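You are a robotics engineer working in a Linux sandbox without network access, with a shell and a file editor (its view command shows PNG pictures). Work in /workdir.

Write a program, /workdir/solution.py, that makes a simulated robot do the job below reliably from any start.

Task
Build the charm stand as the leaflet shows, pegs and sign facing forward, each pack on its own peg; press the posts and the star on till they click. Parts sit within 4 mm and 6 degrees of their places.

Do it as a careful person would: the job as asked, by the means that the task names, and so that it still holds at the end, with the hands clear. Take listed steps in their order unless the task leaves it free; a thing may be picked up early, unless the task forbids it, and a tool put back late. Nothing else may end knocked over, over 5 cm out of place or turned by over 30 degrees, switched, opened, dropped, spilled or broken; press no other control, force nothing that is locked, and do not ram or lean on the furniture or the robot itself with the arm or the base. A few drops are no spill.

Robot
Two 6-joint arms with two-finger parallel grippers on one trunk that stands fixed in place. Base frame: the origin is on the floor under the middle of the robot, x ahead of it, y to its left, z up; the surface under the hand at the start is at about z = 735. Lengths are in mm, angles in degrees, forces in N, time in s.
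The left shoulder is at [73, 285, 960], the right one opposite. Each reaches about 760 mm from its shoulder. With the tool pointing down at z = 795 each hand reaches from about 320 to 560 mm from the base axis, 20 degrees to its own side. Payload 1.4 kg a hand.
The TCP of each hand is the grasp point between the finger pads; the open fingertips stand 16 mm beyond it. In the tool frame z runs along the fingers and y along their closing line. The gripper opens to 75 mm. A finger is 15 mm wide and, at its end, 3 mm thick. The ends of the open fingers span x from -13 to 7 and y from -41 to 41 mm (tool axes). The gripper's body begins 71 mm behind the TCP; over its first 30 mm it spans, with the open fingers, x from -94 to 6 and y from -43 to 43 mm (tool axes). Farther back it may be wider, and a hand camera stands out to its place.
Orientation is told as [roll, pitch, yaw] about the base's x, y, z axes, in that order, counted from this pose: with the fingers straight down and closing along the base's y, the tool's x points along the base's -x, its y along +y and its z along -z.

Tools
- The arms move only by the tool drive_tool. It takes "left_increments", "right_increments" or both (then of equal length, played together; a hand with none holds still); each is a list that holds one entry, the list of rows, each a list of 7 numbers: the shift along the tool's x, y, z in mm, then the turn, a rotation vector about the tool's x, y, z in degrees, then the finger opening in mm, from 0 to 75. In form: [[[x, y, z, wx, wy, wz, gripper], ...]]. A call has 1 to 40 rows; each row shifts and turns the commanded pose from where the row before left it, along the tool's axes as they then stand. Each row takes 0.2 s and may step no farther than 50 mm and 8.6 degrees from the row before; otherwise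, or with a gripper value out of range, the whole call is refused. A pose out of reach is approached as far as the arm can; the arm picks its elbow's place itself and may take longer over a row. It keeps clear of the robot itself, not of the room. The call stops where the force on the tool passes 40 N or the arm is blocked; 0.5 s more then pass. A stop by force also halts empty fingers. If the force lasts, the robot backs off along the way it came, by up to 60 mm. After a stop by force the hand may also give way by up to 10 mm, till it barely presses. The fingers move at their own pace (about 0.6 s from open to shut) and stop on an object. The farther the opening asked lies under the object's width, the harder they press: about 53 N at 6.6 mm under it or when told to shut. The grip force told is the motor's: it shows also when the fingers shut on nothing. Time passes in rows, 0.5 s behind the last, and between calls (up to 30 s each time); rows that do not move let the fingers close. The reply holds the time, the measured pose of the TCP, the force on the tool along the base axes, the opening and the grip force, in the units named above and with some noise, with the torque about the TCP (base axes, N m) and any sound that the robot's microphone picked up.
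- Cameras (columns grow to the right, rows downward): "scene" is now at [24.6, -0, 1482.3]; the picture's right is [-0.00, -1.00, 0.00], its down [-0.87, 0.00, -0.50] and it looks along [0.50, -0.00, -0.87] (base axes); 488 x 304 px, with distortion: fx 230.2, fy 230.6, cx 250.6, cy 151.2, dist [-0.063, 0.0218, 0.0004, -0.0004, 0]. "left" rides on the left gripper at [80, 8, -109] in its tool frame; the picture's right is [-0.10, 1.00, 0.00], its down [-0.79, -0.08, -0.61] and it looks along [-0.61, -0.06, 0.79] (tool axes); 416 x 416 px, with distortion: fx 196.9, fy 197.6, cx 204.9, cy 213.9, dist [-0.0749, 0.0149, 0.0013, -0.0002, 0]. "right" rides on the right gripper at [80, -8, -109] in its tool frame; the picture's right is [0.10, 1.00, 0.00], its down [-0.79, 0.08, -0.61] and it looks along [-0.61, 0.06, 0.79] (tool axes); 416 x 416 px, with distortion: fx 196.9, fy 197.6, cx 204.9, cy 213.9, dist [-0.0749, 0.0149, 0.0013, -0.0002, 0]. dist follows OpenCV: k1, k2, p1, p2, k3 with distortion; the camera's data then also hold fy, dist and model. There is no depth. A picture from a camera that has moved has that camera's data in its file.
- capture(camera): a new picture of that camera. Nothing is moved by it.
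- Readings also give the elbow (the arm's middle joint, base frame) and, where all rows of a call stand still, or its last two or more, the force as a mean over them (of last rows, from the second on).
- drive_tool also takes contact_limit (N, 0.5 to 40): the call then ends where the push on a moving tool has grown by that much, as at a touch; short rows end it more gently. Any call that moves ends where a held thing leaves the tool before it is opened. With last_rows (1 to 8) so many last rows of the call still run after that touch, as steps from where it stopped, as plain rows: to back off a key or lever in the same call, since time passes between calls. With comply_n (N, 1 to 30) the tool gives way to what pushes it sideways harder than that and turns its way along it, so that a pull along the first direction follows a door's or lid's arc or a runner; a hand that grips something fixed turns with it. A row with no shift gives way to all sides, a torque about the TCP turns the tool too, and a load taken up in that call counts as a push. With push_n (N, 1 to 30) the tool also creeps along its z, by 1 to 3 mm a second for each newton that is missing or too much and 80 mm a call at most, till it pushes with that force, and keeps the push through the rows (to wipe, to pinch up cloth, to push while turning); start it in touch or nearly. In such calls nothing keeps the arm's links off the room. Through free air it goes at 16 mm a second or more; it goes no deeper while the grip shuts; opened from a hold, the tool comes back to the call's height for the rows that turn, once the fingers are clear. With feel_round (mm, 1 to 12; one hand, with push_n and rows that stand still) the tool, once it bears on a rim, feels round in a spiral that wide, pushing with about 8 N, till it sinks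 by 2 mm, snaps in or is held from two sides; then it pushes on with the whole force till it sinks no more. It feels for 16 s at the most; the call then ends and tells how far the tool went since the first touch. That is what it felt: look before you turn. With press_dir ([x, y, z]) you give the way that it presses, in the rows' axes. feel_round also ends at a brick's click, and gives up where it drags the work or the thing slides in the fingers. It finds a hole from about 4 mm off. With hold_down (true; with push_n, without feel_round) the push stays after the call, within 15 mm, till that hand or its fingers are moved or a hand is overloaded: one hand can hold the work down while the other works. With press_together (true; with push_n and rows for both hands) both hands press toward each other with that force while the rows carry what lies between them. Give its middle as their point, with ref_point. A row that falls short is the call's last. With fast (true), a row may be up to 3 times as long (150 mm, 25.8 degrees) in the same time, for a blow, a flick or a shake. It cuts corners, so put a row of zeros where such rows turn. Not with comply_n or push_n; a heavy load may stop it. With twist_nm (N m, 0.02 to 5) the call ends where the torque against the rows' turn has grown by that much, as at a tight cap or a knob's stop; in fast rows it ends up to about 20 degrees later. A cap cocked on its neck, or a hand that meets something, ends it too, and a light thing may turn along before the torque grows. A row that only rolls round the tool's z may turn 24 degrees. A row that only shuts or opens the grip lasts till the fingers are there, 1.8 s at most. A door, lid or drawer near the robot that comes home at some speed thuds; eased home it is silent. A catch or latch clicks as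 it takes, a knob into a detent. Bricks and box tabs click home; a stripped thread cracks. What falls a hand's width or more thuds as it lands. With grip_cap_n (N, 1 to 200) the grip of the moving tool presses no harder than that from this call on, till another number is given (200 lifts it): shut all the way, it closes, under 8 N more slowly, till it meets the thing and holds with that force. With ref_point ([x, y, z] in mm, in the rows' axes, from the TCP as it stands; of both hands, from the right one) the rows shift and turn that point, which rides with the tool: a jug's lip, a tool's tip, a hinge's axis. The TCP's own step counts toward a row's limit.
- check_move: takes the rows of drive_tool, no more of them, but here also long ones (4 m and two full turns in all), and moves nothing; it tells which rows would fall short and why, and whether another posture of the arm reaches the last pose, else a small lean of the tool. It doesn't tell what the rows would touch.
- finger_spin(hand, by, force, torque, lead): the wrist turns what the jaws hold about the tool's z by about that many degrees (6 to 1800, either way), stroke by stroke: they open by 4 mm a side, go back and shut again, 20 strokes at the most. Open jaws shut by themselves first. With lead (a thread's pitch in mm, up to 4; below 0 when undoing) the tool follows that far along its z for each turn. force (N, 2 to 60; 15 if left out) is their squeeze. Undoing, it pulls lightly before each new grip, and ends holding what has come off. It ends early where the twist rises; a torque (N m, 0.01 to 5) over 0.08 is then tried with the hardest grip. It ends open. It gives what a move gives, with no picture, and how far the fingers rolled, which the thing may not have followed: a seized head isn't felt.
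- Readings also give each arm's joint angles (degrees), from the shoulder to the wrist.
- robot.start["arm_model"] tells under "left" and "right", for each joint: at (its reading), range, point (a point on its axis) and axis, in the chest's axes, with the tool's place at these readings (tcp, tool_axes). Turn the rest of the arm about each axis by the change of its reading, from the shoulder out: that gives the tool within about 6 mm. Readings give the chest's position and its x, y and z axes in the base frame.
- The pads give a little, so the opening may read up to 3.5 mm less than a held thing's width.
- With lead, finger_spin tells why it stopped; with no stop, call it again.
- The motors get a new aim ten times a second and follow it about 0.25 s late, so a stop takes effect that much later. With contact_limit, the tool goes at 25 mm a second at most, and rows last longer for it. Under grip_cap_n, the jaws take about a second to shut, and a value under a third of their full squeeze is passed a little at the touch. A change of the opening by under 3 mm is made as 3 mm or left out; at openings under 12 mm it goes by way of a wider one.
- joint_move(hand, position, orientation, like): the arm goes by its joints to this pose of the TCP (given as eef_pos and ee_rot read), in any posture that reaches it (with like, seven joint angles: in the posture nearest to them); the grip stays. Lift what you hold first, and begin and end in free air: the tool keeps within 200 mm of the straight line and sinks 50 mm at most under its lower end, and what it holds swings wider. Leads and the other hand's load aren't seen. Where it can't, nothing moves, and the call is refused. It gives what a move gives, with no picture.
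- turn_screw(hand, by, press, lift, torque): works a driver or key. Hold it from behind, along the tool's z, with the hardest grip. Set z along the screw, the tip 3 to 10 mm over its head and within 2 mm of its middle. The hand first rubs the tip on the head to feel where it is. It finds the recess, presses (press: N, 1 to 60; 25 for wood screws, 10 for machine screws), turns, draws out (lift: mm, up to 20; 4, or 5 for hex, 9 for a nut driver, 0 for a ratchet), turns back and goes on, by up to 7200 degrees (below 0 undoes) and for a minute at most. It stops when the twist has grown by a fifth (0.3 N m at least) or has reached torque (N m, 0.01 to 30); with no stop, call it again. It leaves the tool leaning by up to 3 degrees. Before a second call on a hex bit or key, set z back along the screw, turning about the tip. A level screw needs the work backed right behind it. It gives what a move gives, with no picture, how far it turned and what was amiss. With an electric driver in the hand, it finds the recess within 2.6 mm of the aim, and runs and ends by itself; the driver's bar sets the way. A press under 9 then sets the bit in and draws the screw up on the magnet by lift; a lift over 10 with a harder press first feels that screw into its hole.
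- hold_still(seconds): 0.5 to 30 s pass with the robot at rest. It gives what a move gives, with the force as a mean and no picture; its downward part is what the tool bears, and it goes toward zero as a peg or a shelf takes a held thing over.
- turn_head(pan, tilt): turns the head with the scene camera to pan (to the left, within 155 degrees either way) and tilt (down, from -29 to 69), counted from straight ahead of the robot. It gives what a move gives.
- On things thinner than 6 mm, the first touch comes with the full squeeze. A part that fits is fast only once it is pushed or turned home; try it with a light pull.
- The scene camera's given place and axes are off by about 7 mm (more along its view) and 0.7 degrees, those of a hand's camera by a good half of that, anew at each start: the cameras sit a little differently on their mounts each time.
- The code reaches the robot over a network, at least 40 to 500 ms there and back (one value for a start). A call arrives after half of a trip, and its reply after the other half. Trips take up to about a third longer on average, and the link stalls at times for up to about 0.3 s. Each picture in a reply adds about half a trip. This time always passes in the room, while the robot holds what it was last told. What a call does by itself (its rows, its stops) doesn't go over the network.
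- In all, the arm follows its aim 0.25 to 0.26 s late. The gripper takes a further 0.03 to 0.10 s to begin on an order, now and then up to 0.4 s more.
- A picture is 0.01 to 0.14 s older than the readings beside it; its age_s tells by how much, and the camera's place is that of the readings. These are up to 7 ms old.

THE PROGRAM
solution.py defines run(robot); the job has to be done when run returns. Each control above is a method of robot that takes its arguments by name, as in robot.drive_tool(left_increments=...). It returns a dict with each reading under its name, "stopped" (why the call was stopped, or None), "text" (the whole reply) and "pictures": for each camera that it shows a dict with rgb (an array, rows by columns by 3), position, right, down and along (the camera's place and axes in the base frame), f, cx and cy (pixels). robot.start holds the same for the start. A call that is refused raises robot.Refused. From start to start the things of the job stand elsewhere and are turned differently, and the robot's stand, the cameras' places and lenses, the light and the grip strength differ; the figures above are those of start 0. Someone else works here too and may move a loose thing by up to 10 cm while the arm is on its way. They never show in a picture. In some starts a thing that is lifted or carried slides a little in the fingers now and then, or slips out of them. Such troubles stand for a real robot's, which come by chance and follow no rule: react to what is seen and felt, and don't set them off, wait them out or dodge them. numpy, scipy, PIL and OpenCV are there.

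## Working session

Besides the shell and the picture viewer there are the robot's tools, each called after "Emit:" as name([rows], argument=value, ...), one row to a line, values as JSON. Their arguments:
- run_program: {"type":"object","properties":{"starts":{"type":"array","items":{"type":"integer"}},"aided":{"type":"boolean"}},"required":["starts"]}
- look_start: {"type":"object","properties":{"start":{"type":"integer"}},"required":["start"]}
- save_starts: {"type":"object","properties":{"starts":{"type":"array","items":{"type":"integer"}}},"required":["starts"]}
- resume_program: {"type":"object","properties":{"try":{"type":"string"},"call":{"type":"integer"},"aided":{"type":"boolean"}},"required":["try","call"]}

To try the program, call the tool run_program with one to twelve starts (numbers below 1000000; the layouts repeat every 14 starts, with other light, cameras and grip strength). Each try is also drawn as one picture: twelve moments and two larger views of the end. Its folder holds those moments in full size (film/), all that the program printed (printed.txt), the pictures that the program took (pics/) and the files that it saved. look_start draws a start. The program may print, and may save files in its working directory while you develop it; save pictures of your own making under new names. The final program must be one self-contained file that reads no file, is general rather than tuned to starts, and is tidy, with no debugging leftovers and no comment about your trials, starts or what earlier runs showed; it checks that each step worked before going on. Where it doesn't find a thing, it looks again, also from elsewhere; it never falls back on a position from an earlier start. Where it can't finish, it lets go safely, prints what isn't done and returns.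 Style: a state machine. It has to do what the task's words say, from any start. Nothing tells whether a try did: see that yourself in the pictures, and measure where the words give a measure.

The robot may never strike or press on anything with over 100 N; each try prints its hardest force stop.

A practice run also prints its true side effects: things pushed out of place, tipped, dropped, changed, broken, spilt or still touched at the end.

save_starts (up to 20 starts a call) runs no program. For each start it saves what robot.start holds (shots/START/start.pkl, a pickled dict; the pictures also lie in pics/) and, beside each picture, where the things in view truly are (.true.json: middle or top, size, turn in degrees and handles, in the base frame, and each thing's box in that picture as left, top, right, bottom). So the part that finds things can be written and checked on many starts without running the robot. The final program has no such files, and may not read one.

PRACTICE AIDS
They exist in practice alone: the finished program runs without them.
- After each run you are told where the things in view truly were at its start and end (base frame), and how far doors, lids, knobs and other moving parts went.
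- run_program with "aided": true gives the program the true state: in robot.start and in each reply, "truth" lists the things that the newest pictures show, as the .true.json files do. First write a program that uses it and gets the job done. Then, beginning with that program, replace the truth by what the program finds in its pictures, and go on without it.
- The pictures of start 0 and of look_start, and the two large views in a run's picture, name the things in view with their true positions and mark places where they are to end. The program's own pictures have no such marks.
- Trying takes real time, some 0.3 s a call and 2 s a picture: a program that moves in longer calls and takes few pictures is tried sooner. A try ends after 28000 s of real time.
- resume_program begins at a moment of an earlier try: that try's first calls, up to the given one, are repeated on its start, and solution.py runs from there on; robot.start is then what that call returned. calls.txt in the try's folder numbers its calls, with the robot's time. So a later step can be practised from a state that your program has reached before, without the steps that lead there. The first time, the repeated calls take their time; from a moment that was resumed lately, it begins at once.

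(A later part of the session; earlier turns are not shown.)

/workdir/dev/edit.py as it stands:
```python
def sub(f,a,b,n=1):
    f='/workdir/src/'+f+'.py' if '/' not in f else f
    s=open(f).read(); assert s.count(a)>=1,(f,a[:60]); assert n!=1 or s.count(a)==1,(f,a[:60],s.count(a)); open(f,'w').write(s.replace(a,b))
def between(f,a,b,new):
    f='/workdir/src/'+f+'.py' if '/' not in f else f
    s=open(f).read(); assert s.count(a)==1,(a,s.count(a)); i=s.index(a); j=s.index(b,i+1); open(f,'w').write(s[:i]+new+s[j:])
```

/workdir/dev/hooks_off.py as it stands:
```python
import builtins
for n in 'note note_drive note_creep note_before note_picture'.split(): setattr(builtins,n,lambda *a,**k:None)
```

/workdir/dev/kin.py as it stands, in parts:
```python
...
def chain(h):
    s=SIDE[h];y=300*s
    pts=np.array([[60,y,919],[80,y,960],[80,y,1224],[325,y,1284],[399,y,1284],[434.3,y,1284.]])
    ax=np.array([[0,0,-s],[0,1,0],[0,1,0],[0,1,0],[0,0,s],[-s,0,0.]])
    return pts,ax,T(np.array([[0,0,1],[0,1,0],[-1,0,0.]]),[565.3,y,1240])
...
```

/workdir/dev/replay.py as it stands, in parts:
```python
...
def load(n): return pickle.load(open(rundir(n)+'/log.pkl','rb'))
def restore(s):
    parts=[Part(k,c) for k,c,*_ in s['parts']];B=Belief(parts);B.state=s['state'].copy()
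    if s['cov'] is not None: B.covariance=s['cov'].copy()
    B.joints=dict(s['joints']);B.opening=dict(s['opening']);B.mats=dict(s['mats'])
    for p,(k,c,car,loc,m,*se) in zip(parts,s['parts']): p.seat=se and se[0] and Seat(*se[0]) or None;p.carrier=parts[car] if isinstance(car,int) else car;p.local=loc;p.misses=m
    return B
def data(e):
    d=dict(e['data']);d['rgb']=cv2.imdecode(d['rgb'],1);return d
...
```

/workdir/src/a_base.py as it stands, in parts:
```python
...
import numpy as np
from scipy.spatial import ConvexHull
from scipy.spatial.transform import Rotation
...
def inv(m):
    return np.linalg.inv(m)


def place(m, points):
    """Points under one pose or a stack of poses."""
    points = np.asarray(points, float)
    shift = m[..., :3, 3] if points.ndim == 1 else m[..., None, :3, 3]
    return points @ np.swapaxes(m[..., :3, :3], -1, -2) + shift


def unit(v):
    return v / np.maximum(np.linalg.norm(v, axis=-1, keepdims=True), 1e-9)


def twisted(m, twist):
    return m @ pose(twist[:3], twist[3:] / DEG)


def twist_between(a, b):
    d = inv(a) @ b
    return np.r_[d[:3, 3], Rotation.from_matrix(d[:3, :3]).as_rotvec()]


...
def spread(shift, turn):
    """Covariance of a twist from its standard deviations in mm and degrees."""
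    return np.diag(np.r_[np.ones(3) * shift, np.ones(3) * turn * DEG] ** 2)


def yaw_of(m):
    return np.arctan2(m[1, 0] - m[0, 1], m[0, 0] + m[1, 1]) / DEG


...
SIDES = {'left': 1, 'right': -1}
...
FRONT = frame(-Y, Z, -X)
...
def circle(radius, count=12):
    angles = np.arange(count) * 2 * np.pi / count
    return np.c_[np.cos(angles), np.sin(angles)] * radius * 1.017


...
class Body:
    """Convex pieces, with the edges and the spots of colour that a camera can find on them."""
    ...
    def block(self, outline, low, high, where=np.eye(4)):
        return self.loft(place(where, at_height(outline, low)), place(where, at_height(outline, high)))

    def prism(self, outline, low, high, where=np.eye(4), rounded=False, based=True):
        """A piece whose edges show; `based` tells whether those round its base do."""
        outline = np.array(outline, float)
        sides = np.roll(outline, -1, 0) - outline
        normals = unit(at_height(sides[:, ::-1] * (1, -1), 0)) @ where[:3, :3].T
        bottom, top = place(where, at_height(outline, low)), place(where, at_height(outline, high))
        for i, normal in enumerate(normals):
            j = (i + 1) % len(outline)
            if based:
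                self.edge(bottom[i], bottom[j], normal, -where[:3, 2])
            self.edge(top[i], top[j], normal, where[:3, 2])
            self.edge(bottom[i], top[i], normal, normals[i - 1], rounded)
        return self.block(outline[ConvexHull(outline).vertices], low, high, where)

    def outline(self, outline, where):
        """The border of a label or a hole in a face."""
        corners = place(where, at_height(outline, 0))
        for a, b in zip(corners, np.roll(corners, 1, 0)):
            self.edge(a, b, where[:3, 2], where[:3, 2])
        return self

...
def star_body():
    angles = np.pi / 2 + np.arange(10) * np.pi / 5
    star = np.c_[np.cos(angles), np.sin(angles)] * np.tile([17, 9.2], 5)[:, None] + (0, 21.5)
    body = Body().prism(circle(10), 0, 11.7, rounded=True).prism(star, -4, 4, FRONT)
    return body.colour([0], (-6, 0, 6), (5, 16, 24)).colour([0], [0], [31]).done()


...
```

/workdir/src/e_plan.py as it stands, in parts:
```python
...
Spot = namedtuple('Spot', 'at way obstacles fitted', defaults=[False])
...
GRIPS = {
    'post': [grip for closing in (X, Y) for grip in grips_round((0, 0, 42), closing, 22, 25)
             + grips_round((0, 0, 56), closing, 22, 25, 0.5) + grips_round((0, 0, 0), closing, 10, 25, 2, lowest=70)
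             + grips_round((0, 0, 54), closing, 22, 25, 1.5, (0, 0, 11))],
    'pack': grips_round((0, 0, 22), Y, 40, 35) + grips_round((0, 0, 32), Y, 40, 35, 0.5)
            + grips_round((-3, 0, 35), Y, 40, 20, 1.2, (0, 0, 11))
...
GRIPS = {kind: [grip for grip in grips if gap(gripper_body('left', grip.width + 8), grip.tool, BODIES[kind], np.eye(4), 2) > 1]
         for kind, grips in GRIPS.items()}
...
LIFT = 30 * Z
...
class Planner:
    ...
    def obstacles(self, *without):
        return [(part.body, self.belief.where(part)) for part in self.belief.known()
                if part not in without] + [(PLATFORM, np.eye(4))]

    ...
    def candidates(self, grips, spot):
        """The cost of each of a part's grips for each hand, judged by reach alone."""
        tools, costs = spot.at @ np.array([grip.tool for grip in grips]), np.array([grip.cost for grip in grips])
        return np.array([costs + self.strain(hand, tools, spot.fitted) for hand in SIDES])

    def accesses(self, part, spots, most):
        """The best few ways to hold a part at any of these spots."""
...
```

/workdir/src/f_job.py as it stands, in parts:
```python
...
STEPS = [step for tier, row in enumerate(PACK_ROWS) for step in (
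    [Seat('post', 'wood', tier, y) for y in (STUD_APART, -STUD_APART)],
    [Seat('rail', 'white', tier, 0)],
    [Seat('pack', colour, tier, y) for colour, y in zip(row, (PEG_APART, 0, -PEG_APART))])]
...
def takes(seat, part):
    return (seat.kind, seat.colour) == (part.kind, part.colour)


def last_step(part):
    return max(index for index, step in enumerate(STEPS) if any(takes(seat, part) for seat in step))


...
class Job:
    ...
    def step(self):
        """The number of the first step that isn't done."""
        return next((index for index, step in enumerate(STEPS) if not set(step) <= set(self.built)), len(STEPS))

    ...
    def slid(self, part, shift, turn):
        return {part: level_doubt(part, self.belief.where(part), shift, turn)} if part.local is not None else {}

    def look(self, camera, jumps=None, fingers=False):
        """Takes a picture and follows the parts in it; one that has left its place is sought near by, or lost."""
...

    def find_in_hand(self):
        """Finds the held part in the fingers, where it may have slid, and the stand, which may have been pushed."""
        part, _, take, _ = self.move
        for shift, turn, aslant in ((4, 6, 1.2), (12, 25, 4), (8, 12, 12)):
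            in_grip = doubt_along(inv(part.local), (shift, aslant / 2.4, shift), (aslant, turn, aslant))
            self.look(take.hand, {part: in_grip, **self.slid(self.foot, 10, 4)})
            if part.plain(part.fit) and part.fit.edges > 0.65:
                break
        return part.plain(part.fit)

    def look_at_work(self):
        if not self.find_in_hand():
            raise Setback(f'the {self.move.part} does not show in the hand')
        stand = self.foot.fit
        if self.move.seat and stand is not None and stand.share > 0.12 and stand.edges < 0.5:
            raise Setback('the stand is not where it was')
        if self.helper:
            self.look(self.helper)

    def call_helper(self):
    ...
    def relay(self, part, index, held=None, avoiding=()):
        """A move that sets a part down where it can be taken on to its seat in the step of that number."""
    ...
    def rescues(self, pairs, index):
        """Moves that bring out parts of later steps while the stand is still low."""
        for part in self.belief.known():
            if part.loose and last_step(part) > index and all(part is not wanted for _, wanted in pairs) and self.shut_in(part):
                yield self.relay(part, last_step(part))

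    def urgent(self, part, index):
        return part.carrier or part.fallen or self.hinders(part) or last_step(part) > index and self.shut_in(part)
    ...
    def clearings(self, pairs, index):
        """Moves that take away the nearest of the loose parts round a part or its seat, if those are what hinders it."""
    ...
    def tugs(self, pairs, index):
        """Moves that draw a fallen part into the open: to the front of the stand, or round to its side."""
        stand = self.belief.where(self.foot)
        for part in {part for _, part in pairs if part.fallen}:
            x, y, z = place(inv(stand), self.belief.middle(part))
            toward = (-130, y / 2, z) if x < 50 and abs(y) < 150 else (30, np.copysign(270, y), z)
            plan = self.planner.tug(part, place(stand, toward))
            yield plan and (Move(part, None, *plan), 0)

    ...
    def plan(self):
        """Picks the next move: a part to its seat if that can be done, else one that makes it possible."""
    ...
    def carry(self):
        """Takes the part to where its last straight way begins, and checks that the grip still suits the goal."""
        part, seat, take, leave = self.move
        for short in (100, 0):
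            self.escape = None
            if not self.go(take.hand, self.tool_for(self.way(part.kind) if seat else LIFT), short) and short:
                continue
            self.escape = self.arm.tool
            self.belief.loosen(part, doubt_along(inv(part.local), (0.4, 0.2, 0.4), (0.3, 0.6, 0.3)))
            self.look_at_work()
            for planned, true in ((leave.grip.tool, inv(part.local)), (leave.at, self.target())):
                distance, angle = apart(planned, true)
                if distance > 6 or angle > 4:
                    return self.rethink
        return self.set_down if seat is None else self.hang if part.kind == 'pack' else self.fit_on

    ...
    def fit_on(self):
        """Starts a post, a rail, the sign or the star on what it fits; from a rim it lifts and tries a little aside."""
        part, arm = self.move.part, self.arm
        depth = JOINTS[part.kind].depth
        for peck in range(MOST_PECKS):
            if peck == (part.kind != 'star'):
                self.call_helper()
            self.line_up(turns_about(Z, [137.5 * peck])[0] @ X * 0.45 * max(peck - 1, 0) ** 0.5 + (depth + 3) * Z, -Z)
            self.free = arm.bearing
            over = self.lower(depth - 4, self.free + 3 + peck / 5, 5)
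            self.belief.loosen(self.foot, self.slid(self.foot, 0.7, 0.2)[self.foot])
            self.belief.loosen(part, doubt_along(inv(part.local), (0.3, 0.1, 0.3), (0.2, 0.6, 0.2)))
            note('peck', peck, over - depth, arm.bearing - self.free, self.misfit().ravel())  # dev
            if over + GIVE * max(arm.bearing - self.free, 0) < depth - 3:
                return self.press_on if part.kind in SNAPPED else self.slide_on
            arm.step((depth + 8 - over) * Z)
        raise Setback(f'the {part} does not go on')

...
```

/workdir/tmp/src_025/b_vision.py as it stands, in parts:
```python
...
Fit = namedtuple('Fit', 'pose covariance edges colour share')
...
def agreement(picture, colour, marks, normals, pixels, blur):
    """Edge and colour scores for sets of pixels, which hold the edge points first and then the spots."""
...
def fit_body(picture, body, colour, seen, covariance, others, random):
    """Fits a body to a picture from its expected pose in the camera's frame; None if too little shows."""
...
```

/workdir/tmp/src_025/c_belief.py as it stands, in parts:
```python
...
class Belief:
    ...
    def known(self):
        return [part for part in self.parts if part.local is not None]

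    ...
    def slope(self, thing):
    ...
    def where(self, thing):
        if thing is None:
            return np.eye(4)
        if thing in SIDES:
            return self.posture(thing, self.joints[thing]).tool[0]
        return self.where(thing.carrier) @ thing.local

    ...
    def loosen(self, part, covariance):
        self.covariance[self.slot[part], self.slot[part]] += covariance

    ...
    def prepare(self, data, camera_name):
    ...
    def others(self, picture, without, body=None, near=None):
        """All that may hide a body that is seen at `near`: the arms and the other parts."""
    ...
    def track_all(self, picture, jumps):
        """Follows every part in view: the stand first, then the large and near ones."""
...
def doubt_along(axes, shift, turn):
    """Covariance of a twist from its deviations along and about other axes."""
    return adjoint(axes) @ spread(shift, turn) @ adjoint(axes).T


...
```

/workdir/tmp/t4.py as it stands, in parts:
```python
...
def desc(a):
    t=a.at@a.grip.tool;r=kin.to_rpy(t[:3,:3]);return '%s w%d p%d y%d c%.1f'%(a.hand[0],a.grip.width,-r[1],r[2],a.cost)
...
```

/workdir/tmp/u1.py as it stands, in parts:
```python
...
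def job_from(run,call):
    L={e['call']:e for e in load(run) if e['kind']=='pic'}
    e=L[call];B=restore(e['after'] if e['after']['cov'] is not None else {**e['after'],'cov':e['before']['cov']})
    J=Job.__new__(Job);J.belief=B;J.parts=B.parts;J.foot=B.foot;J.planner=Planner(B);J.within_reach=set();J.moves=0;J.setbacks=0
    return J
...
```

```bash
cd /workdir && cat src/b_vision.py; python3 dev/replay.py 27:35 "[850,851,862,863]" 5 2 "(140,170,270,290)"
```

```text
from a_base import *  # dev


# ---------------------------------------------------------------- pictures

# Each colour is a stretch in (log red/green, log blue/green), counted from the mat's colour.
COLOURS = {'mat': [(0.03, -0.04), (-0.08, 0.1)], 'white': [(0.11, -0.14), (0.15, -0.19)],
           'wood': [(0.23, -0.33), (0.42, -0.66)], 'gold': [(0.24, -0.48), (0.36, -1.0)],
           'yellow': [(0.28, -0.65), (0.42, -2.0)], 'red': [(0.85, 0.02), (1.9, 0.2)],
           'pink': [(0.32, -0.03), (0.75, 0.08)], 'purple': [(0.22, 0.2), (0.55, 0.65)],
           'blue': [(-0.24, 0.26), (-0.9, 0.65)], 'teal': [(-0.25, -0.13), (-1.0, -0.14)],
           'green': [(-0.14, -0.33), (-0.7, -0.8)]}
DIRECTIONS = 12

Marks = namedtuple('Marks', 'points along edge weight spots share')
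Fit = namedtuple('Fit', 'pose covariance edges colour share')


class Picture:
    """One camera picture, with its lens and the maps that models are scored on."""

    def __init__(self, data):
        self.focal = np.array([data['f'], data.get('fy', data['f'])])
        self.middle = np.array([data['cx'], data['cy']])
        self.lens = np.array(data['dist'], float)
        u, _, v = np.linalg.svd(np.array([data['right'], data['down'], data['along']]).T)
        self.given = frame(*(u @ v).T, data['position'])
        rgb = np.asarray(data['rgb'], np.float32)
        self.size = np.array(rgb.shape[1::-1])
        self.light = 255 * (rgb / 255) ** 2.2
        self.log = np.log(rgb + 10)
        self.chroma = cv2.GaussianBlur(self.log[..., [0, 2]] - self.log[..., [1]], (0, 0), 0.6)
        self.camera = self.pose = self.arms = self.mat = None  # the belief fills these in
        self.maps = {}

    def project(self, points):
        depth = np.maximum(points[..., 2], 1e-3)
        x, y = points[..., 0] / depth, points[..., 1] / depth
        r2 = np.minimum(x * x + y * y, 4)
        k1, k2, p1, p2, k3 = self.lens
        gain = 1 + r2 * (k1 + r2 * (k2 + r2 * k3))
        return np.stack([x * gain + 2 * p1 * x * y + p2 * (r2 + 2 * x * x),
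                         y * gain + p1 * (r2 + 2 * y * y) + 2 * p2 * x * y], -1) * self.focal + self.middle

    def on_plane(self, camera, pixels, z):
        """Where the pixels' rays meet the level plane at that height; far away if they don't."""
        flat = (np.asarray(pixels, float) - self.middle) / self.focal
        rays = at_height(cv2.undistortPoints(flat[:, None], np.eye(3), self.lens)[:, 0], 1) @ camera[:3, :3].T
        return camera[:3, 3] + rays * (abs(camera[2, 3] - z) / np.maximum(-rays[:, 2], 1e-3))[:, None]

    def shows(self, points):
        pixels = self.project(points)
        return (points[:, 2] > 20) & (pixels > 4).all(1) & (pixels < self.size - 5).all(1)

    def covered(self, things):
        """A mask of the pixels that bodies at their poses in the world take up."""
        mask = np.zeros(self.size[::-1], np.uint8)
        for body, at in things:
            for corners in body.corners:
                points = place(inv(self.pose) @ at, corners)
                if points[:, 2].min() > 10:
                    cv2.fillConvexPoly(mask, cv2.convexHull(np.int32(self.project(points).round())), 1)
        return mask > 0

    def lookup(self, layers, pixels, layer=0, outside=0.25):
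        at = np.round(pixels).astype(int)
        inside = (at >= 0).all(-1) & (at < self.size).all(-1)
        at = np.clip(at, 0, self.size - 1)
        return np.where(inside, layers[layer, at[..., 1], at[..., 0]], outside)

    def edge_maps(self, blur):
        """For each direction, how clearly an edge lies across it (0 to 1)."""
        if 'edges' not in self.maps:
            grey = self.log.mean(2, keepdims=True)
            smooth = cv2.GaussianBlur(0.6 * grey + 1.6 * (self.log - grey), (0, 0), 0.7)
            dx, dy = cv2.Sobel(smooth, -1, 1, 0) / 8, cv2.Sobel(smooth, -1, 0, 1) / 8
            xx, xy, yy = (dx * dx).sum(2), (dx * dy).sum(2), (dy * dy).sum(2)
            self.maps['edges'] = []
            for angle in np.arange(DIRECTIONS, dtype=np.float32) * np.float32(np.pi / DIRECTIONS):
                c, s = np.cos(angle), np.sin(angle)
                power = np.maximum(xx * c * c + 2 * xy * c * s + yy * s * s, 0)
                power *= (power / (xx + yy + 1e-9)) ** 6
                self.maps['edges'].append(power / (power + 0.035 ** 2))
        if blur not in self.maps:
            layers = np.array([cv2.GaussianBlur(layer, (0, 0), blur) for layer in self.maps['edges']])
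            self.maps[blur] = np.minimum(layers * (1 + blur ** 2 / 2) ** 0.5, 1)
        return self.maps[blur]

    def colour_map(self, colour, blur=0.5):
        """How well each pixel agrees with a colour, against the colour that suits it best (0 to 1)."""
        if 'misfits' not in self.maps:
            chroma, misfits = self.chroma - self.mat.astype(np.float32), {}
            for name, ends in COLOURS.items():
                a, b = np.float32(ends)
                t = np.clip((chroma - a) @ (b - a) / ((b - a) @ (b - a)), 0, 1)
                misfits[name] = np.linalg.norm(chroma - a - t[..., None] * (b - a), axis=2)
            least = np.min(list(misfits.values()), 0)
            self.maps['misfits'] = {name: misfit - least for name, misfit in misfits.items()}
        if (colour, blur) not in self.maps:
            agreement = np.exp(-(self.maps['misfits'][colour] / 0.09) ** 2)
            self.maps[colour, blur] = cv2.GaussianBlur(agreement, (0, 0), blur)[None]
        return self.maps[colour, blur]

    def patches(self, colour, taken):
        """A mask of where a colour shows outside the mask `taken`, with labels and other small gaps filled."""
        shown = (self.colour_map(colour, 1.0)[0] > 0.45) & ~taken
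        return (cv2.morphologyEx(np.uint8(shown), cv2.MORPH_CLOSE, np.ones((9, 9))) > 0) & ~taken

    def nearest_edges(self, pixels, normals, reach):
        """Offset along each normal to the edge found there, and that edge's contrast."""
        steps = np.arange(-reach - 1, reach + 1.01, 0.5)
        profile = 0
        for aside in (-1, 0, 1):
            at = (pixels + aside * normals[:, ::-1] * (-1, 1))[:, None] + normals[:, None] * steps[:, None]
            profile = profile + cv2.remap(self.light, np.float32(at), None, cv2.INTER_CUBIC,
                                          borderMode=cv2.BORDER_REPLICATE) / 3
        slope = np.linalg.norm(profile[:, 3:] - profile[:, :-3], axis=2) / 1.5
        slope = slope / np.sqrt(np.maximum(profile.mean((1, 2)), 8) / 60)[:, None]
        steps = (steps[3:] + steps[:-3])[1:-1] / 2
        before, here, after = slope[:, :-2], slope[:, 1:-1], slope[:, 2:]
        merit = ((here >= before) & (here > after)) * np.minimum(here, 15) * np.exp(-0.5 * (steps / (0.6 * reach)) ** 2)
        best = np.arange(len(pixels)), merit.argmax(1)
        a, b, c = before[best], here[best], after[best]
        found = merit[best] > 0
        return found * (steps[best[1]] + 0.25 * (a - c) / np.minimum(a - 2 * b + c, -1e-6)), found * b


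def screens(body, seen_from, grow=0.0):
    """A body's pieces as planes in a camera's frame, for telling what they hide."""
    planes = body.pieces @ inv(seen_from)
    planes[..., 3] -= grow
    return planes


def hidden(points, planes):
    if not len(planes) or not len(points):
        return np.zeros(len(points), bool)
    rate = np.tensordot(points, planes[..., :3], (1, 2))
    crossing = -planes[..., 3] / np.where(abs(rate) < 1e-9, 1e-9, rate)
    enter = np.where(rate < 0, crossing, 0).max(2)
    leave = np.where(rate >= 0, crossing, 1).min(2)
    return (np.maximum(enter, 0) < np.minimum(leave, 1)).any(1)


def visible_marks(picture, body, seen, others, step):
    """Points on the body's edges, `step` pixels apart, and its spots, as far as the camera sees them."""
    a, b, normal, other_normal, rounded = np.split(body.edges, [3, 6, 9, 12], 1)
    view = inv(seen)[:3, 3] - (a + b) / 2
    facing, other_facing = (normal * view).sum(1), (other_normal * view).sum(1)
    outline = facing * other_facing < 0
    shown = np.where(rounded[:, 0] > 0, outline, np.maximum(facing, other_facing) > 0)
    length = np.linalg.norm(picture.project(place(seen, a)) - picture.project(place(seen, b)), axis=1)
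    counts = np.clip(np.round(length / step), 1, 80).astype(int) * shown
    edge = np.repeat(np.arange(len(counts)), counts)
    fraction = (np.arange(len(edge)) - np.repeat(np.cumsum(counts) - counts, counts) + 0.5) / counts[edge]
    points = a[edge] + (b - a)[edge] * fraction[:, None]
    own = ~hidden(place(seen, points), screens(body, seen, -0.15))
    points, edge = points[own], edge[own]
    weight = np.where(outline[edge], 1.0, 0.4) * np.minimum(length / np.maximum(counts, 1) / step, 1)[edge]
    spots = body.spots.reshape(-1, 3)
    every = place(seen, np.r_[points, spots])
    clear = picture.shows(every)
    clear[clear] = ~hidden(every[clear], others)
    clear, clear_spots = clear[:len(points)], clear[len(points):]
    return Marks(points[clear], unit(b - a)[edge[clear]], edge[clear], weight[clear], spots[clear_spots],
                 weight[clear].sum() / max(weight.sum(), 1e-6))


def pixel_motion(picture, seen, points):
    """Pixels of points on a body, and how they change with a twist of that body."""
    pixels = picture.project(place(seen, points))
    shift = np.stack([picture.project(place(seen, points + 0.01 * axis)) - pixels for axis in np.eye(3)], -1) / 0.01
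    return pixels, np.concatenate([shift, np.cross(points[:, None], shift)], -1)


def edge_normals(picture, seen, marks):
    along = picture.project(place(seen, marks.points + 0.1 * marks.along)) - picture.project(place(seen, marks.points))
    return unit(along)[:, ::-1] * (1, -1)


def agreement(picture, colour, marks, normals, pixels, blur):
    """Edge and colour scores for sets of pixels, which hold the edge points first and then the spots."""
    count = len(marks.points)
    direction = np.round(np.arctan2(normals[:, 1], normals[:, 0]) / np.pi * DIRECTIONS).astype(int) % DIRECTIONS
    edges = picture.lookup(picture.edge_maps(blur), pixels[..., :count, :], direction) @ marks.weight / marks.weight.sum()
    if not len(marks.spots):
        return edges, np.full_like(edges, 0.5)
    return edges, picture.lookup(picture.colour_map(colour, blur), pixels[..., count:, :]).mean(-1)


def search_pose(picture, colour, marks, seen, covariance, random):
    """The best twist of the body within its uncertainty, by shrinking clouds of samples."""
    pixels, motion = pixel_motion(picture, seen, np.r_[marks.points, marks.spots])
    root = np.linalg.cholesky(covariance)
    motion = motion @ root
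    doubt = np.linalg.norm(motion, axis=(1, 2)).mean()
    if doubt < 0.8:
        return np.zeros(6)
    normals = edge_normals(picture, seen, marks)
    cloud = random.normal(size=(int(np.clip(300 * doubt, 400, 4000)), 6))
    for blur in [b for b in (4.0, 4.0, 2.5, 2.5, 1.5, 1.5, 0.7, 0.7) if b < max(doubt / 1.5, 1.6)]:
        edges, hue = agreement(picture, colour, marks, normals, pixels + np.tensordot(cloud, motion, (1, 2)), blur)
        best = cloud[np.argsort(0.003 * (cloud ** 2).sum(1) - edges - 0.4 * hue)[:30]]
        cloud = np.r_[best, np.repeat(best, 16, 0) + random.normal(size=(480, 6)) * min(0.8 * blur / doubt, 0.5)]
    return root @ best[0]


def fit_body(picture, body, colour, seen, covariance, others, random):
    """Fits a body to a picture from its expected pose in the camera's frame; None if too little shows."""
    size = picture.focal[0] * body.radius / np.linalg.norm(place(seen, body.centre))
    marks = visible_marks(picture, body, seen, others, np.clip(size / 12, 2, 8))
    if marks.weight.sum() < 6:
        return None
    twist = search_pose(picture, colour, marks, seen, covariance, random)
    prior = np.linalg.inv(covariance)
    for reach in (3, 2, 1.5, 1.5):
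        fitted = twisted(seen, twist)
        marks = visible_marks(picture, body, fitted, others, 2)
        if marks.weight.sum() < 6:
            return None
        pixels, motion = pixel_motion(picture, fitted, marks.points)
        normals = edge_normals(picture, fitted, marks)
        offsets, contrast = picture.nearest_edges(pixels, normals, reach)
        slope = np.einsum('ni,nij->nj', normals, motion)
        shared_error = 0.15 ** 2 + 0.2 ** 2 * (slope[:, :3] ** 2).sum(1)
        change = np.zeros(6)
        for _ in range(4):
            misfit = (offsets - slope @ change) / (reach / 4)
            weight = marks.weight ** 0.5 * contrast ** 2 / (contrast ** 2 + 36) / (1 + misfit ** 2) ** 2 / 0.4 ** 2
            if reach < 2:
                weight /= 1 + shared_error * np.bincount(marks.edge, weight)[marks.edge]
            information = prior + slope.T @ (slope * weight[:, None])
            change = np.linalg.solve(information, slope.T @ (weight * offsets) - prior @ twist)
        twist = twist_between(seen, twisted(fitted, change))
    fitted = twisted(seen, twist)
    pixels = picture.project(place(fitted, np.r_[marks.points, marks.spots]))
    return Fit(fitted, np.linalg.inv(information), *agreement(picture, colour, marks, normals, pixels, 0.7), marks.share)


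def merit(fit):
    return -1.0 if fit is None else fit.edges + 0.4 * fit.colour


def convincing(fit):
    return fit is not None and fit.edges > 0.3 and fit.colour > 0.3 and merit(fit) > 0.6


def rough_places(picture, body, colour, rests, taken, inside, most):
    """Likely poses of a body that rests on the table in one of the given ways, best first.

    Other things, which may hide some of it, show in the mask `taken`.
    """
    camera = picture.pose
    shown = picture.patches(colour, taken)
    rows, columns = np.nonzero(shown | taken & (cv2.blur(np.float32(shown), (41, 41)) > 0.03))
    if not len(rows):
        return []
    found = []
    for rest, yaws in rests:
        middle = place(rest, body.spots.mean(0))
        cell = np.clip(body.radius / 20, 3, 10)
        seeds = picture.on_plane(camera, np.c_[columns, rows], TABLE + middle[2])
        seeds = np.unique(np.round(seeds[inside(seeds), :2] / cell), axis=0) * cell
        tiles = np.unique(seeds // 150, axis=0, return_inverse=True)[1].ravel()
        for tile, yaw in itertools.product(np.unique(tiles), yaws):
            spots = at_height(seeds[tiles == tile], TABLE)
            centre = spots.mean(0)
            turned = pose(centre, yaw * Z) @ pose(-middle * (1, 1, 0)) @ rest
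            seen = inv(camera) @ turned
            size = picture.focal[0] * body.radius / np.linalg.norm(seen[:3, 3])
            marks = visible_marks(picture, body, seen, [], max(size / 6, 2.5))
            if marks.weight.sum() < 4:
                continue
            points = place(seen, np.r_[marks.points, marks.spots, body.filling]) + ((spots - centre) @ camera[:3, :3])[:, None]
            pixels, filling = np.split(picture.project(points), [-len(body.filling)], 1)
            edges, hue = agreement(picture, colour, marks, edge_normals(picture, seen, marks), pixels, 1.5)
            spill = 1 - picture.lookup((shown | taken)[None], filling, outside=1).mean(-1)
            score = edges + 0.2 * hue + 0.5 * (picture.lookup(shown[None], filling).mean(-1) - spill)
            found += [(score[i], pose(spots[i] - centre) @ turned) for i in np.argsort(-score)[:3]]
    found.sort(key=lambda entry: -entry[0])
    chosen = []
    for _, candidate in found[:15 * most]:
        near = [apart(*(at @ pose(body.centre) for at in (candidate, other))) for other in chosen]
        if not any(d < 6 and a < 20 for d, a in near) and sum(d < 15 for d, _ in near) < most - 6:
            chosen.append(candidate)
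            if len(chosen) == most:
                break
    return chosen
```

View /workdir/tmp/a.png

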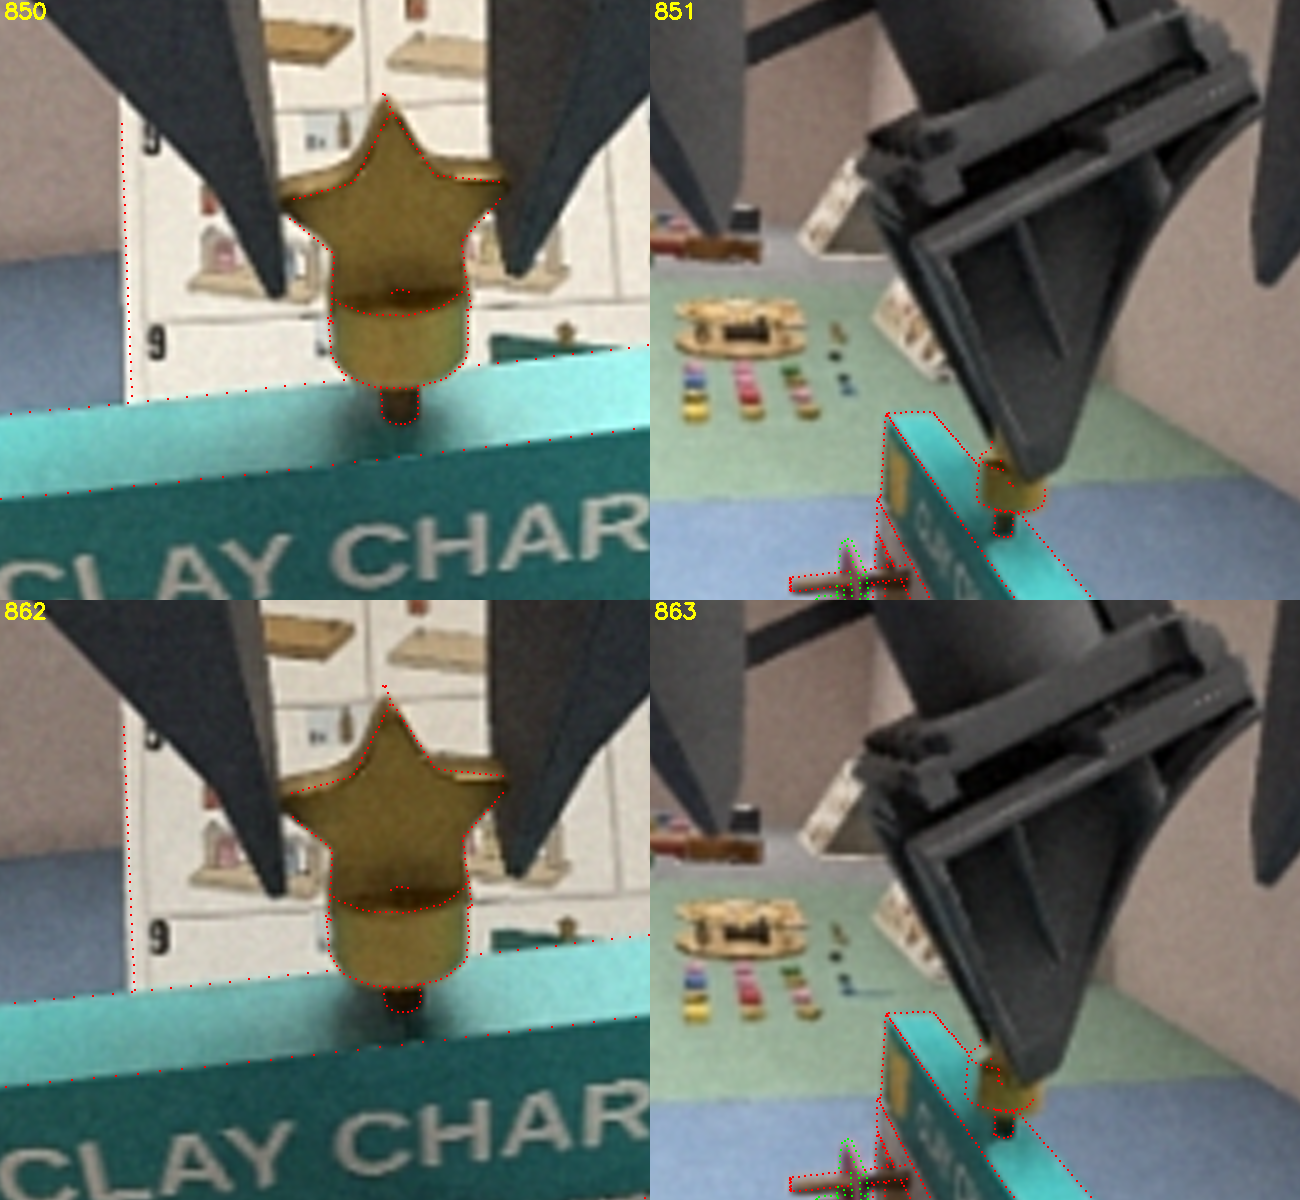

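```bash
cd /workdir && cat tmp/t9.py; python3 - <<'E'
import sys; sys.path.insert(0,'dev')
from edit import *
sub('a_base','''    def prism(self, outline, low, high, where=np.eye(4), rounded=False, based=True):
        """A piece whose edges show; `based` tells whether those round its base do."""''','''    def prism(self, outline, low, high, where=np.eye(4), rounded=False, based=True, cuts=None):
        """A piece whose edges show; `based` tells whether those round its base do, and `cuts` are its convex parts."""''')
sub('a_base',"""        return self.block(outline[ConvexHull(outline).vertices], low, high, where)
""","""        for corners in cuts or [range(len(outline))]:
            self.block(outline[list(corners)], low, high, where)
        return self
""")
sub('a_base',"    body = Body().prism(circle(10), 0, 11.7, rounded=True).prism(star, -4, 4, FRONT)\n",
"""    points = [(tip - 5, tip - 1, tip, tip + 1) for tip in range(0, 10, 2)]
    body = Body().prism(circle(10), 0, 11.7, rounded=True).prism(star, -4, 4, FRONT, cuts=points)
""")
E
cat > tmp/v2.py <<'E'
"""free fits of a held/near part: shift along the line of sight against the belief before"""
import sys;sys.path.insert(0,'/workdir/dev')
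from replay import *
kind=sys.argv[2]
for run in sys.argv[1].split(','):
  L=load(run);out=[]
  for e in L:
    if e['kind']!='pic' or e['camera']=='scene': continue
    B=restore(e['before'])
    for p in B.known():
        if p.kind!=kind: continue
        pic=B.prepare(data(e),e['camera']);seen=inv(pic.pose)@B.where(p);c=place(seen,p.body.centre)
        if np.linalg.norm(c)>200: continue
        los=unit(c)@seen[:3,:3]
        f=fit_body(pic,p.body,p.colour,seen,spread(0.5,1)+np.pad(np.outer(los,los)*16,(0,3)),B.others(pic,[p],p.body,seen),B.random)
        if f and f.share>.5: out.append('%d%s:%.1f(%.0f,%.1f)'%(e['call'],'h'*(p.carrier in SIDES),np.linalg.norm(place(f.pose,p.body.centre))-np.linalg.norm(c),f.edges*100,(los@f.covariance[:3,:3]@los)**.5))
  print(run,' '.join(out[:int(sys.argv[3]) if len(sys.argv)>3 else 14]))
E
python3 tmp/v2.py 27:35,27:28,27:32,19:2,19:5 star
```

```text
import sys;sys.path.insert(0,'/workdir/dev')
from replay import *
for run,calls in eval(sys.argv[1]):
    L={e['call']:e for e in load(run) if e['kind']=='pic'}
    for c in calls:
        e=L[c];B=restore(e['before']);pic=B.prepare(data(e),e['camera'])
        B.track_all(pic,{B.parts[i]:j for i,j in e['jumps'].items()})
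        for p in B.known():
            if p.kind==sys.argv[2]: print(run,c,p.fit and p.fit[2:],B.where(p)[:3,3],yaw_of(B.where(p)))
27:35 29:1.9(82,1.2) 35h:4.8(71,1.2) 37h:1.7(74,1.1) 45:-0.1(81,1.2) 810:-1.3(92,0.9) 816h:-2.0(88,0.7) 818h:-0.9(88,0.7) 826h:-0.9(89,0.7) 834h:-1.0(88,0.7) 850h:-1.1(89,0.7) 862h:-1.4(89,0.7) 870h:1.0(86,0.7) 883h:1.7(87,0.7) 894h:1.3(89,0.7)
27:28 30:2.2(81,1.2) 70:2.3(84,1.0) 85:-1.1(88,1.1) 322:-6.2(80,1.9) 625:-1.2(89,1.3) 633h:0.4(80,0.9) 635h:0.5(79,1.0) 644h:0.3(78,0.9) 654h:0.0(78,0.9) 669:-1.5(81,1.4)
27:32 623:1.2(79,1.4) 634h:-0.1(64,1.7) 636h:1.6(73,1.0) 650h:0.9(73,1.0) 662h:0.3(72,1.0) 666h:1.2(72,1.3) 678h:0.9(72,1.0) 688h:1.6(72,1.3) 694h:1.4(71,1.4) 710h:0.3(72,1.0) 716h:1.1(72,1.3) 720h:0.6(73,1.1) 739h:0.4(74,1.0) 743h:0.3(73,1.0)
19:2 76:1.0(47,1.4) 85:1.4(45,1.3) 88:1.8(46,1.3) 546:-2.3(80,1.6) 555h:3.3(69,1.4) 565:4.7(81,1.6) 566:0.8(82,1.7) 568:-3.8(90,1.1) 575h:0.4(92,0.8) 581h:0.3(89,0.8) 589h:0.2(90,0.8) 595h:-0.0(89,0.8) 610h:0.1(89,0.8) 626h:0.3(90,0.8)
19:5 63:1.1(80,1.3) 69:-0.0(81,1.1) 197:-1.8(89,1.0) 493:3.1(81,1.2) 499h:0.8(76,0.8) 517h:0.5(76,0.8) 529h:0.1(75,0.8) 546:1.4(71,1.8)
```

```bash
cd /workdir && python3 tmp/v2.py 27:28,27:32 post 30; python3 tmp/v2.py 27:28,27:41 pack 30; python3 - <<'E'
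import sys; sys.path.insert(0,'dev')
from edit import *
sub('b_vision',"    prior = np.linalg.inv(covariance)\n    for reach in (3, 2, 1.5, 1.5):",
"""    prior = block_diag(np.linalg.inv(covariance), 1)
    # The seventh unknown is the body's size: blur makes it seem a little larger or smaller, as if nearer or farther.
    swell = (place(seen, body.centre) @ seen[:3, :3]) * 0.35 / body.radius
    for reach in (3, 2, 1.5, 1.5):""")
sub('b_vision',"""        shared_error = 0.15 ** 2 + 0.2 ** 2 * (slope[:, :3] ** 2).sum(1)
        change = np.zeros(6)
""","""        slope = np.c_[slope, slope[:, :3] @ swell]
        shared_error = 0.15 ** 2 + 0.2 ** 2 * (slope[:, :3] ** 2).sum(1)
        change = np.zeros(7)
""")
sub('b_vision',"- prior @ twist)\n        twist = twist_between(seen, twisted(fitted, change))","- prior[:, :6] @ twist)\n        twist = twist_between(seen, twisted(fitted, change[:6]))")
sub('b_vision',"    return Fit(fitted, np.linalg.inv(information), *agreement(picture, colour, marks, normals, pixels, 0.7), marks.share)",
"    scores = agreement(picture, colour, marks, normals, pixels, 0.7)\n    return Fit(fitted, np.linalg.inv(information)[:6, :6], *scores, marks.share)")
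sub('a_base',"from scipy.spatial import ConvexHull","from scipy.linalg import block_diag\nfrom scipy.spatial import ConvexHull")
E
python3 tmp/v2.py 27:35 star
```

```text
27:28 30:0.7(89,1.0) 37h:2.0(85,0.6) 39h:1.0(85,0.6) 47h:0.9(80,0.6) 50h:0.8(82,0.6) 65:-0.9(86,1.1) 70:0.7(87,0.9) 76h:3.5(87,0.6) 78h:1.2(86,0.5) 85h:1.0(84,0.6) 99:-1.2(84,0.9) 115:-0.9(75,1.0) 135:-1.6(83,1.1) 199:1.1(81,0.3) 285:-0.6(87,1.0) 297h:4.2(89,0.6) 299h:1.6(88,0.5) 306h:1.2(84,0.5) 319:-5.4(80,1.0) 324:0.1(92,0.9) 335h:4.8(74,1.1) 337h:0.3(87,0.7) 343h:-0.0(82,0.7) 374:0.3(78,0.9) 382:-1.9(79,0.8) 385:-1.5(82,0.9) 400:-1.5(74,0.9) 404:-0.2(75,0.9) 420:-2.9(77,1.0)
27:32 28:-1.6(88,0.8) 34h:0.7(91,0.5) 36h:-0.1(88,0.5) 50h:0.0(88,0.5) 65:-0.7(88,0.9) 70:-2.0(82,0.9) 70:-0.5(88,0.8) 80h:-0.0(88,0.5) 82h:0.4(87,0.5) 89h:-0.2(82,0.6) 92h:-0.1(82,0.5) 107:-2.1(82,0.9) 107:-0.3(83,0.7) 184:-0.2(88,0.7) 234:-0.7(84,0.8) 254:-1.3(89,0.6) 280:0.8(92,0.7) 286h:1.4(91,0.5) 288h:0.2(93,0.5) 295h:0.6(92,0.6) 300h:0.2(91,0.5) 317:-1.3(92,0.7) 322:-1.5(76,0.9) 329:-1.2(73,1.5) 329h:0.1(87,0.6) 331h:0.7(78,0.5) 338h:0.2(75,0.5) 343h:0.2(77,0.5) 359:-2.1(69,0.9)
27:28 19:3.1(85,0.9) 23:-0.2(93,0.6) 30:0.4(87,0.7) 78:0.4(88,0.7) 85:1.3(91,0.7) 99:-0.2(87,0.9) 99:0.7(88,0.8) 99:0.8(78,1.0) 141:2.6(91,0.6) 141:0.9(90,0.5) 148h:2.4(94,0.5) 150:-0.7(91,0.4) 150h:0.6(96,0.5) 162h:7.0(82,0.7) 169h:0.1(95,0.5) 171h:-0.2(95,0.5) 176:-1.7(91,0.6) 181:1.3(76,1.2) 181:2.1(78,0.7) 187h:3.9(91,0.7) 187:0.7(83,0.6) 195:0.9(86,1.1) 195:0.7(80,0.9) 197:1.1(84,1.0) 197:1.8(79,0.8) 199:0.5(92,0.6) 199:-0.2(79,0.5) 206h:2.1(92,0.5) 208h:0.5(92,0.5) 213h:0.1(94,0.5)
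27:41 19:-3.0(90,0.7) 26:1.2(86,0.8) 28:1.1(86,0.7) 182:1.0(89,0.7) 189:0.5(93,0.5) 189:0.9(81,0.9) 189:0.8(92,0.6) 197:-0.4(88,0.8) 197:1.7(78,0.6) 202:-0.1(87,0.5) 202:0.4(76,0.5) 217:-1.0(90,0.7) 217:-0.5(80,0.8) 263:0.3(82,0.7) 265:-0.2(89,0.6) 265:0.4(84,0.5) 272h:0.8(96,0.5) 274h:0.3(97,0.5) 279h:0.3(96,0.6) 281h:-0.0(94,0.5) 288:-1.7(91,0.6) 291:-0.0(90,0.8) 293:-0.7(82,0.7) 293:-0.5(94,0.5) 299h:1.8(92,0.5) 301h:-0.0(90,0.5) 311:-0.5(91,0.7) 311h:0.1(91,0.5) 311:1.8(92,0.7) 313:1.0(92,0.6)
27:35 29:1.4(83,2.5) 35h:4.0(72,2.1) 37h:1.3(74,2.2) 45:0.1(81,2.5) 810:-0.9(92,2.3) 816h:-1.6(89,2.0) 818h:-0.8(88,2.0) 826h:-0.7(89,2.0) 834h:-0.7(89,2.0) 850h:-0.8(89,2.0) 862h:-1.1(90,2.0) 870h:0.8(86,2.0) 883h:1.3(86,2.0) 894h:1.0(88,2.0)
```

```bash
cd /workdir && cat tmp/u1.py; python3 - <<'E'
import sys; sys.path.insert(0,'dev')
from edit import *
sub('f_job',"""        if self.helper:
            self.look(self.helper)
""","""        if self.helper:
            self.look(self.helper, {self.move.part: self.slipped(2.5, 2, 1)})
""")
sub('f_job',"""    def find_in_hand(self):
        \"\"\"Finds the held part in the fingers, where it may have slid, and the stand, which may have been pushed.\"\"\"
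        part, _, take, _ = self.move
        for shift, turn, aslant in ((4, 6, 1.2), (12, 25, 4), (8, 12, 12)):
            in_grip = doubt_along(inv(part.local), (shift, aslant / 2.4, shift), (aslant, turn, aslant))
            self.look(take.hand, {part: in_grip, **self.slid(self.foot, 10, 4)})
""","""    def slipped(self, shift, turn, aslant):
        \"\"\"The covariance of a slide and turn of the held part between the pads, and of a smaller one across them.\"\"\"
        return doubt_along(inv(self.move.part.local), (shift, aslant / 2.4, shift), (aslant, turn, aslant))

    def find_in_hand(self):
        \"\"\"Finds the held part in the fingers, where it may have slid, and the stand, which may have been pushed.\"\"\"
        part, _, take, _ = self.move
        for slip in ((4, 6, 1.2), (12, 25, 4), (8, 12, 12)):
            self.look(take.hand, {part: self.slipped(*slip), **self.slid(self.foot, 10, 4)})
""")
sub('f_job',"self.belief.loosen(part, doubt_along(inv(part.local), (0.4, 0.2, 0.4), (0.3, 0.6, 0.3)))","self.belief.loosen(part, self.slipped(0.4, 0.6, 0.4))")
sub('f_job',"self.belief.loosen(part, doubt_along(inv(part.local), (0.3, 0.1, 0.3), (0.2, 0.6, 0.2)))","self.belief.loosen(part, self.slipped(0.3, 0.6, 0.2))")
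E
cat > tmp/v3.py <<'E'
import sys;sys.path.insert(0,'/workdir/dev')
from replay import *
L={e['call']:e for e in load('27:35') if e['kind']=='pic'}
for c in (851,863,871,884,936,1001):
    e=L[c];B=restore(e['before']);pic=B.prepare(data(e),e['camera'])
    st=[p for p in B.parts if p.kind=='star'][0];sg=[p for p in B.parts if p.kind=='sign'][0]
    t={x['name']:x for x in e['truth']};d=np.array(t['star topper']['centre'])-t['header sign']['centre']
    a=place(B.where(st),(0,0,19))-place(B.where(sg),(0,0,22))
    B.track_all(pic,{st:doubt_along(inv(st.local),(2.5,.4,2.5),(1,2,1))})
    print(c,d,a,place(B.where(st),(0,0,19))-place(B.where(sg),(0,0,22)),np.array(st.fit[2:]))
E
python3 tmp/v3.py
cat > tmp/v4.py <<'E'
import sys;sys.path[:0]=['/workdir/dev','/workdir/tmp']
from u1 import *
J=job_from('27:41',23);B=J.belief
st=[p for p in B.parts if p.kind=='star'][0];lf=B.parts[1]
print(B.where(st)[:3,3],yaw_of(B.where(st)),B.where(lf)[:3,3],yaw_of(B.where(lf)),B['right','base'],B['right','offset'])
for name,obs in (('all',J.planner.obstacles(st)),('noleaf',J.planner.obstacles(st,lf)),('none',[])):
    print(name,[(a.hand,a.grip.width,round(a.cost,1)) for a in J.planner.accesses(st,[Spot(B.where(st),LIFT,obs)],5)])
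print(np.sort(J.planner.candidates(GRIPS['star'],Spot(B.where(st),LIFT,[])).ravel())[:10])
E
python3 tmp/v4.py
```

```text
import sys,time;sys.path.insert(0,'/workdir/tmp');sys.path.insert(0,'/workdir/dev')
from replay import *
def job_from(run,call):
    L={e['call']:e for e in load(run) if e['kind']=='pic'}
    e=L[call];B=restore(e['after'] if e['after']['cov'] is not None else {**e['after'],'cov':e['before']['cov']})
    J=Job.__new__(Job);J.belief=B;J.parts=B.parts;J.foot=B.foot;J.planner=Planner(B);J.within_reach=set();J.moves=0;J.setbacks=0
    return J
if __name__=='__main__':
    J=job_from('22:17',488);B=J.belief
    p=[p for p in B.parts if p.colour=='pink'][0];p.fallen=True
    print(B.where(p))
    t=time.time();spot=J.spot_of(p);print(spot.way)
    for a in J.planner.accesses(p,[spot],8): print(a.hand,a.grip.width,a.cost,(a.at@a.grip.tool)[:3,2],(a.at@a.grip.tool)[:3,3])
    print(J.relay(p,J.step()),time.time()-t)
851 [ 2.  0. 44.] [ 1.29 -0.74 43.75] [ 1.37 -0.74 43.71] [0.85 0.97 0.34]
863 [ 1.  0. 43.] [-2.36  0.03 44.6 ] [-1.68 -0.03 44.19] [0.71 0.9  0.33]
871 [ 2.  0. 45.] [ 0.21 -0.59 45.9 ] [ 2.86 -0.64 43.88] [0.83 0.95 0.32]
884 [ 3.  0. 42.] [ 0.47 -0.37 43.59] [ 3.03 -0.35 41.22] [0.91 0.97 0.32]
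936 [ 4.  0. 42.] [ 1.01 -0.19 43.1 ] [ 4.09 -0.24 40.89] [0.84 0.99 0.31]
1001 [ 6. -1. 46.] [ 2.53 -1.03 46.17] [ 5.69 -1.08 45.72] [0.87 0.95 0.29]
[695.74 -76.5  734.99] 22.550978549250818 [744.19 139.79 735.  ] -1.823851360806925 [ 7.98 -5.42 -0.79 -0.   -0.01  0.  ] [ 0.26 -0.04  0.35 -2.68 -0.87  1.09]
all []
noleaf []
none [('right', 32.4, np.float64(1.2)), ('right', 32.4, np.float64(1.8)), ('right', 32.4, np.float64(2.2)), ('right', 32.4, np.float64(2.6))]
[1.25 1.78 2.25 2.64  inf  inf  inf  inf  inf  inf]
```

```bash
cd /workdir && python3 - <<'E'
import sys; sys.path.insert(0,'dev')
from edit import *
sub('f_job',"""                yield self.relay(part, last_step(part))

""","""                pair = [(next(seat for seat in STEPS[last_step(part)] if takes(seat, part)), part)]
                helps = itertools.chain(self.clearings(pair, index), self.tugs(pair, index))
                yield self.relay(part, last_step(part)) or next(filter(None, helps), None)

""")
sub('f_job','''"""Moves that draw a fallen part into the open: to the front of the stand, or round to its side."""''','''"""Moves that draw a part that no grip suits into the open: to the front of the stand, or round to its side."""''')
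sub('f_job',"for part in {part for _, part in pairs if part.fallen}:","for part in {part for _, part in pairs}:")
E
cat > tmp/v4.py <<'E'
import sys;sys.path[:0]=['/workdir/dev','/workdir/tmp']
from u1 import *
import t4
from f_job import *
for c in eval(sys.argv[1]):
    J=job_from('27:41',c);B=J.belief;J.move=None
    st=[p for p in B.parts if p.kind=='star'][0]
    print(c,B.where(st)[:3,3],J.step())
    t=time.time();s=J.plan();m=J.move
    print(s.__name__,m and (str(m.part),m.seat,t4.desc(m.take),t4.desc(m.leave),m.take.at[:3,3],m.leave.at[:3,3],any(m.take.grip is g for g in GRIPS[m.part.kind])),time.time()-t)
E
W=150 dev/show.sh 27 41 150 260 "move|pic scene|seek|LOST|jump star"; tail -22 tmp/t4.py
```

```text
174 pic scene red:29/0/71! pink:29/94/33! post:18/0/38!
174 seek red pack None None
174 LOST red pack
176 pic scene *foot:90/100/100
180 move star None <R w32.4 at[690 -77 761] p45 y18 c3.6> <R w32.4 at[596 -274 761] p45 y39 c1.0>
184 seek star (0.87 1.00 1.00) [744.3 -110.9 735 ]/8
185 pic scene *foot:90/100/100
185 move post post0@-112 <R w22 at[502 -225 780] p22 y-5 c0.1> <R w22 at[521 -116 798] p22 y90 c0.2>
218 pic scene *foot:90/100/88
218 move rail rail0@0 <L w22 at[381 238 755] p29 y-90 c0.0> <L w22 at[520 39 839] p29 y-89 c0.3>
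260 pic scene *foot:77/100/94
260 move yellow pack pack0@0 <R w40 at[394 -226 759] p37 y29 c0.1> <R w40 at[484 -0 794] p37 y0 c0.8>
            if routes:
                B.read(other_hand(h),inverse(other_hand(h),PARKED[other_hand(h)])[0],75)
                J.planner.route(h,pose(take.back)@take.at@take.grip.tool,take.opening)
                t=pose(J.spot_of(p).way)@take.at@take.grip.tool;B.read(h,B.joints_for(h,t)[0],take.grip.width);B.put(p,h,inv(take.grip.tool),np.eye(6))
                J.planner.route(h,J.tool_for(J.way(p.kind) if seat else LIFT),take.grip.width)
                B.read(h,B.joints_for(h,pose(leave.back)@leave.at@take.grip.tool)[0],leave.opening)
        except Setback as e:
            out.append('NOROUTE %s %s %s %s>%s'%(p,p.carrier,seat and describe(seat),desc(take),desc(leave)))
            if 'dbg' in sys.argv: pickle.dump((B.joints,),open('tmp/nr.pkl','wb'));raise
        if seat:
            B.put(p,J.foot,seat_on_foot(seat),np.eye(6));p.seat=seat
            if verbose or take.cost+leave.cost>6: out.append('%s %s>%s'%(str(p).split()[0],desc(take),desc(leave).split()[-1]))
        else:
            out.append('RELAY %s@%d %s>%s %d c%.1f'%(p,len(J.built),desc(take),leave.at[:2,3],yaw_of(leave.at),leave.cost));B.put(p,None,leave.at,np.eye(6));J.within_reach.add(p)
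        if until and until(J): break
    return out
if __name__=='__main__':
  for s in eval(sys.argv[1]):
    J=mkjob(s);t0=time.time()
    if J.foot.local is None: print(s,'no foot');continue
    out=play(J,'v' in sys.argv)
    print(s,'%.0fs'%(time.time()-t0),'built',len(J.built),'missing',[str(p) for p in J.missing()],' | '.join(out),flush=True)
```

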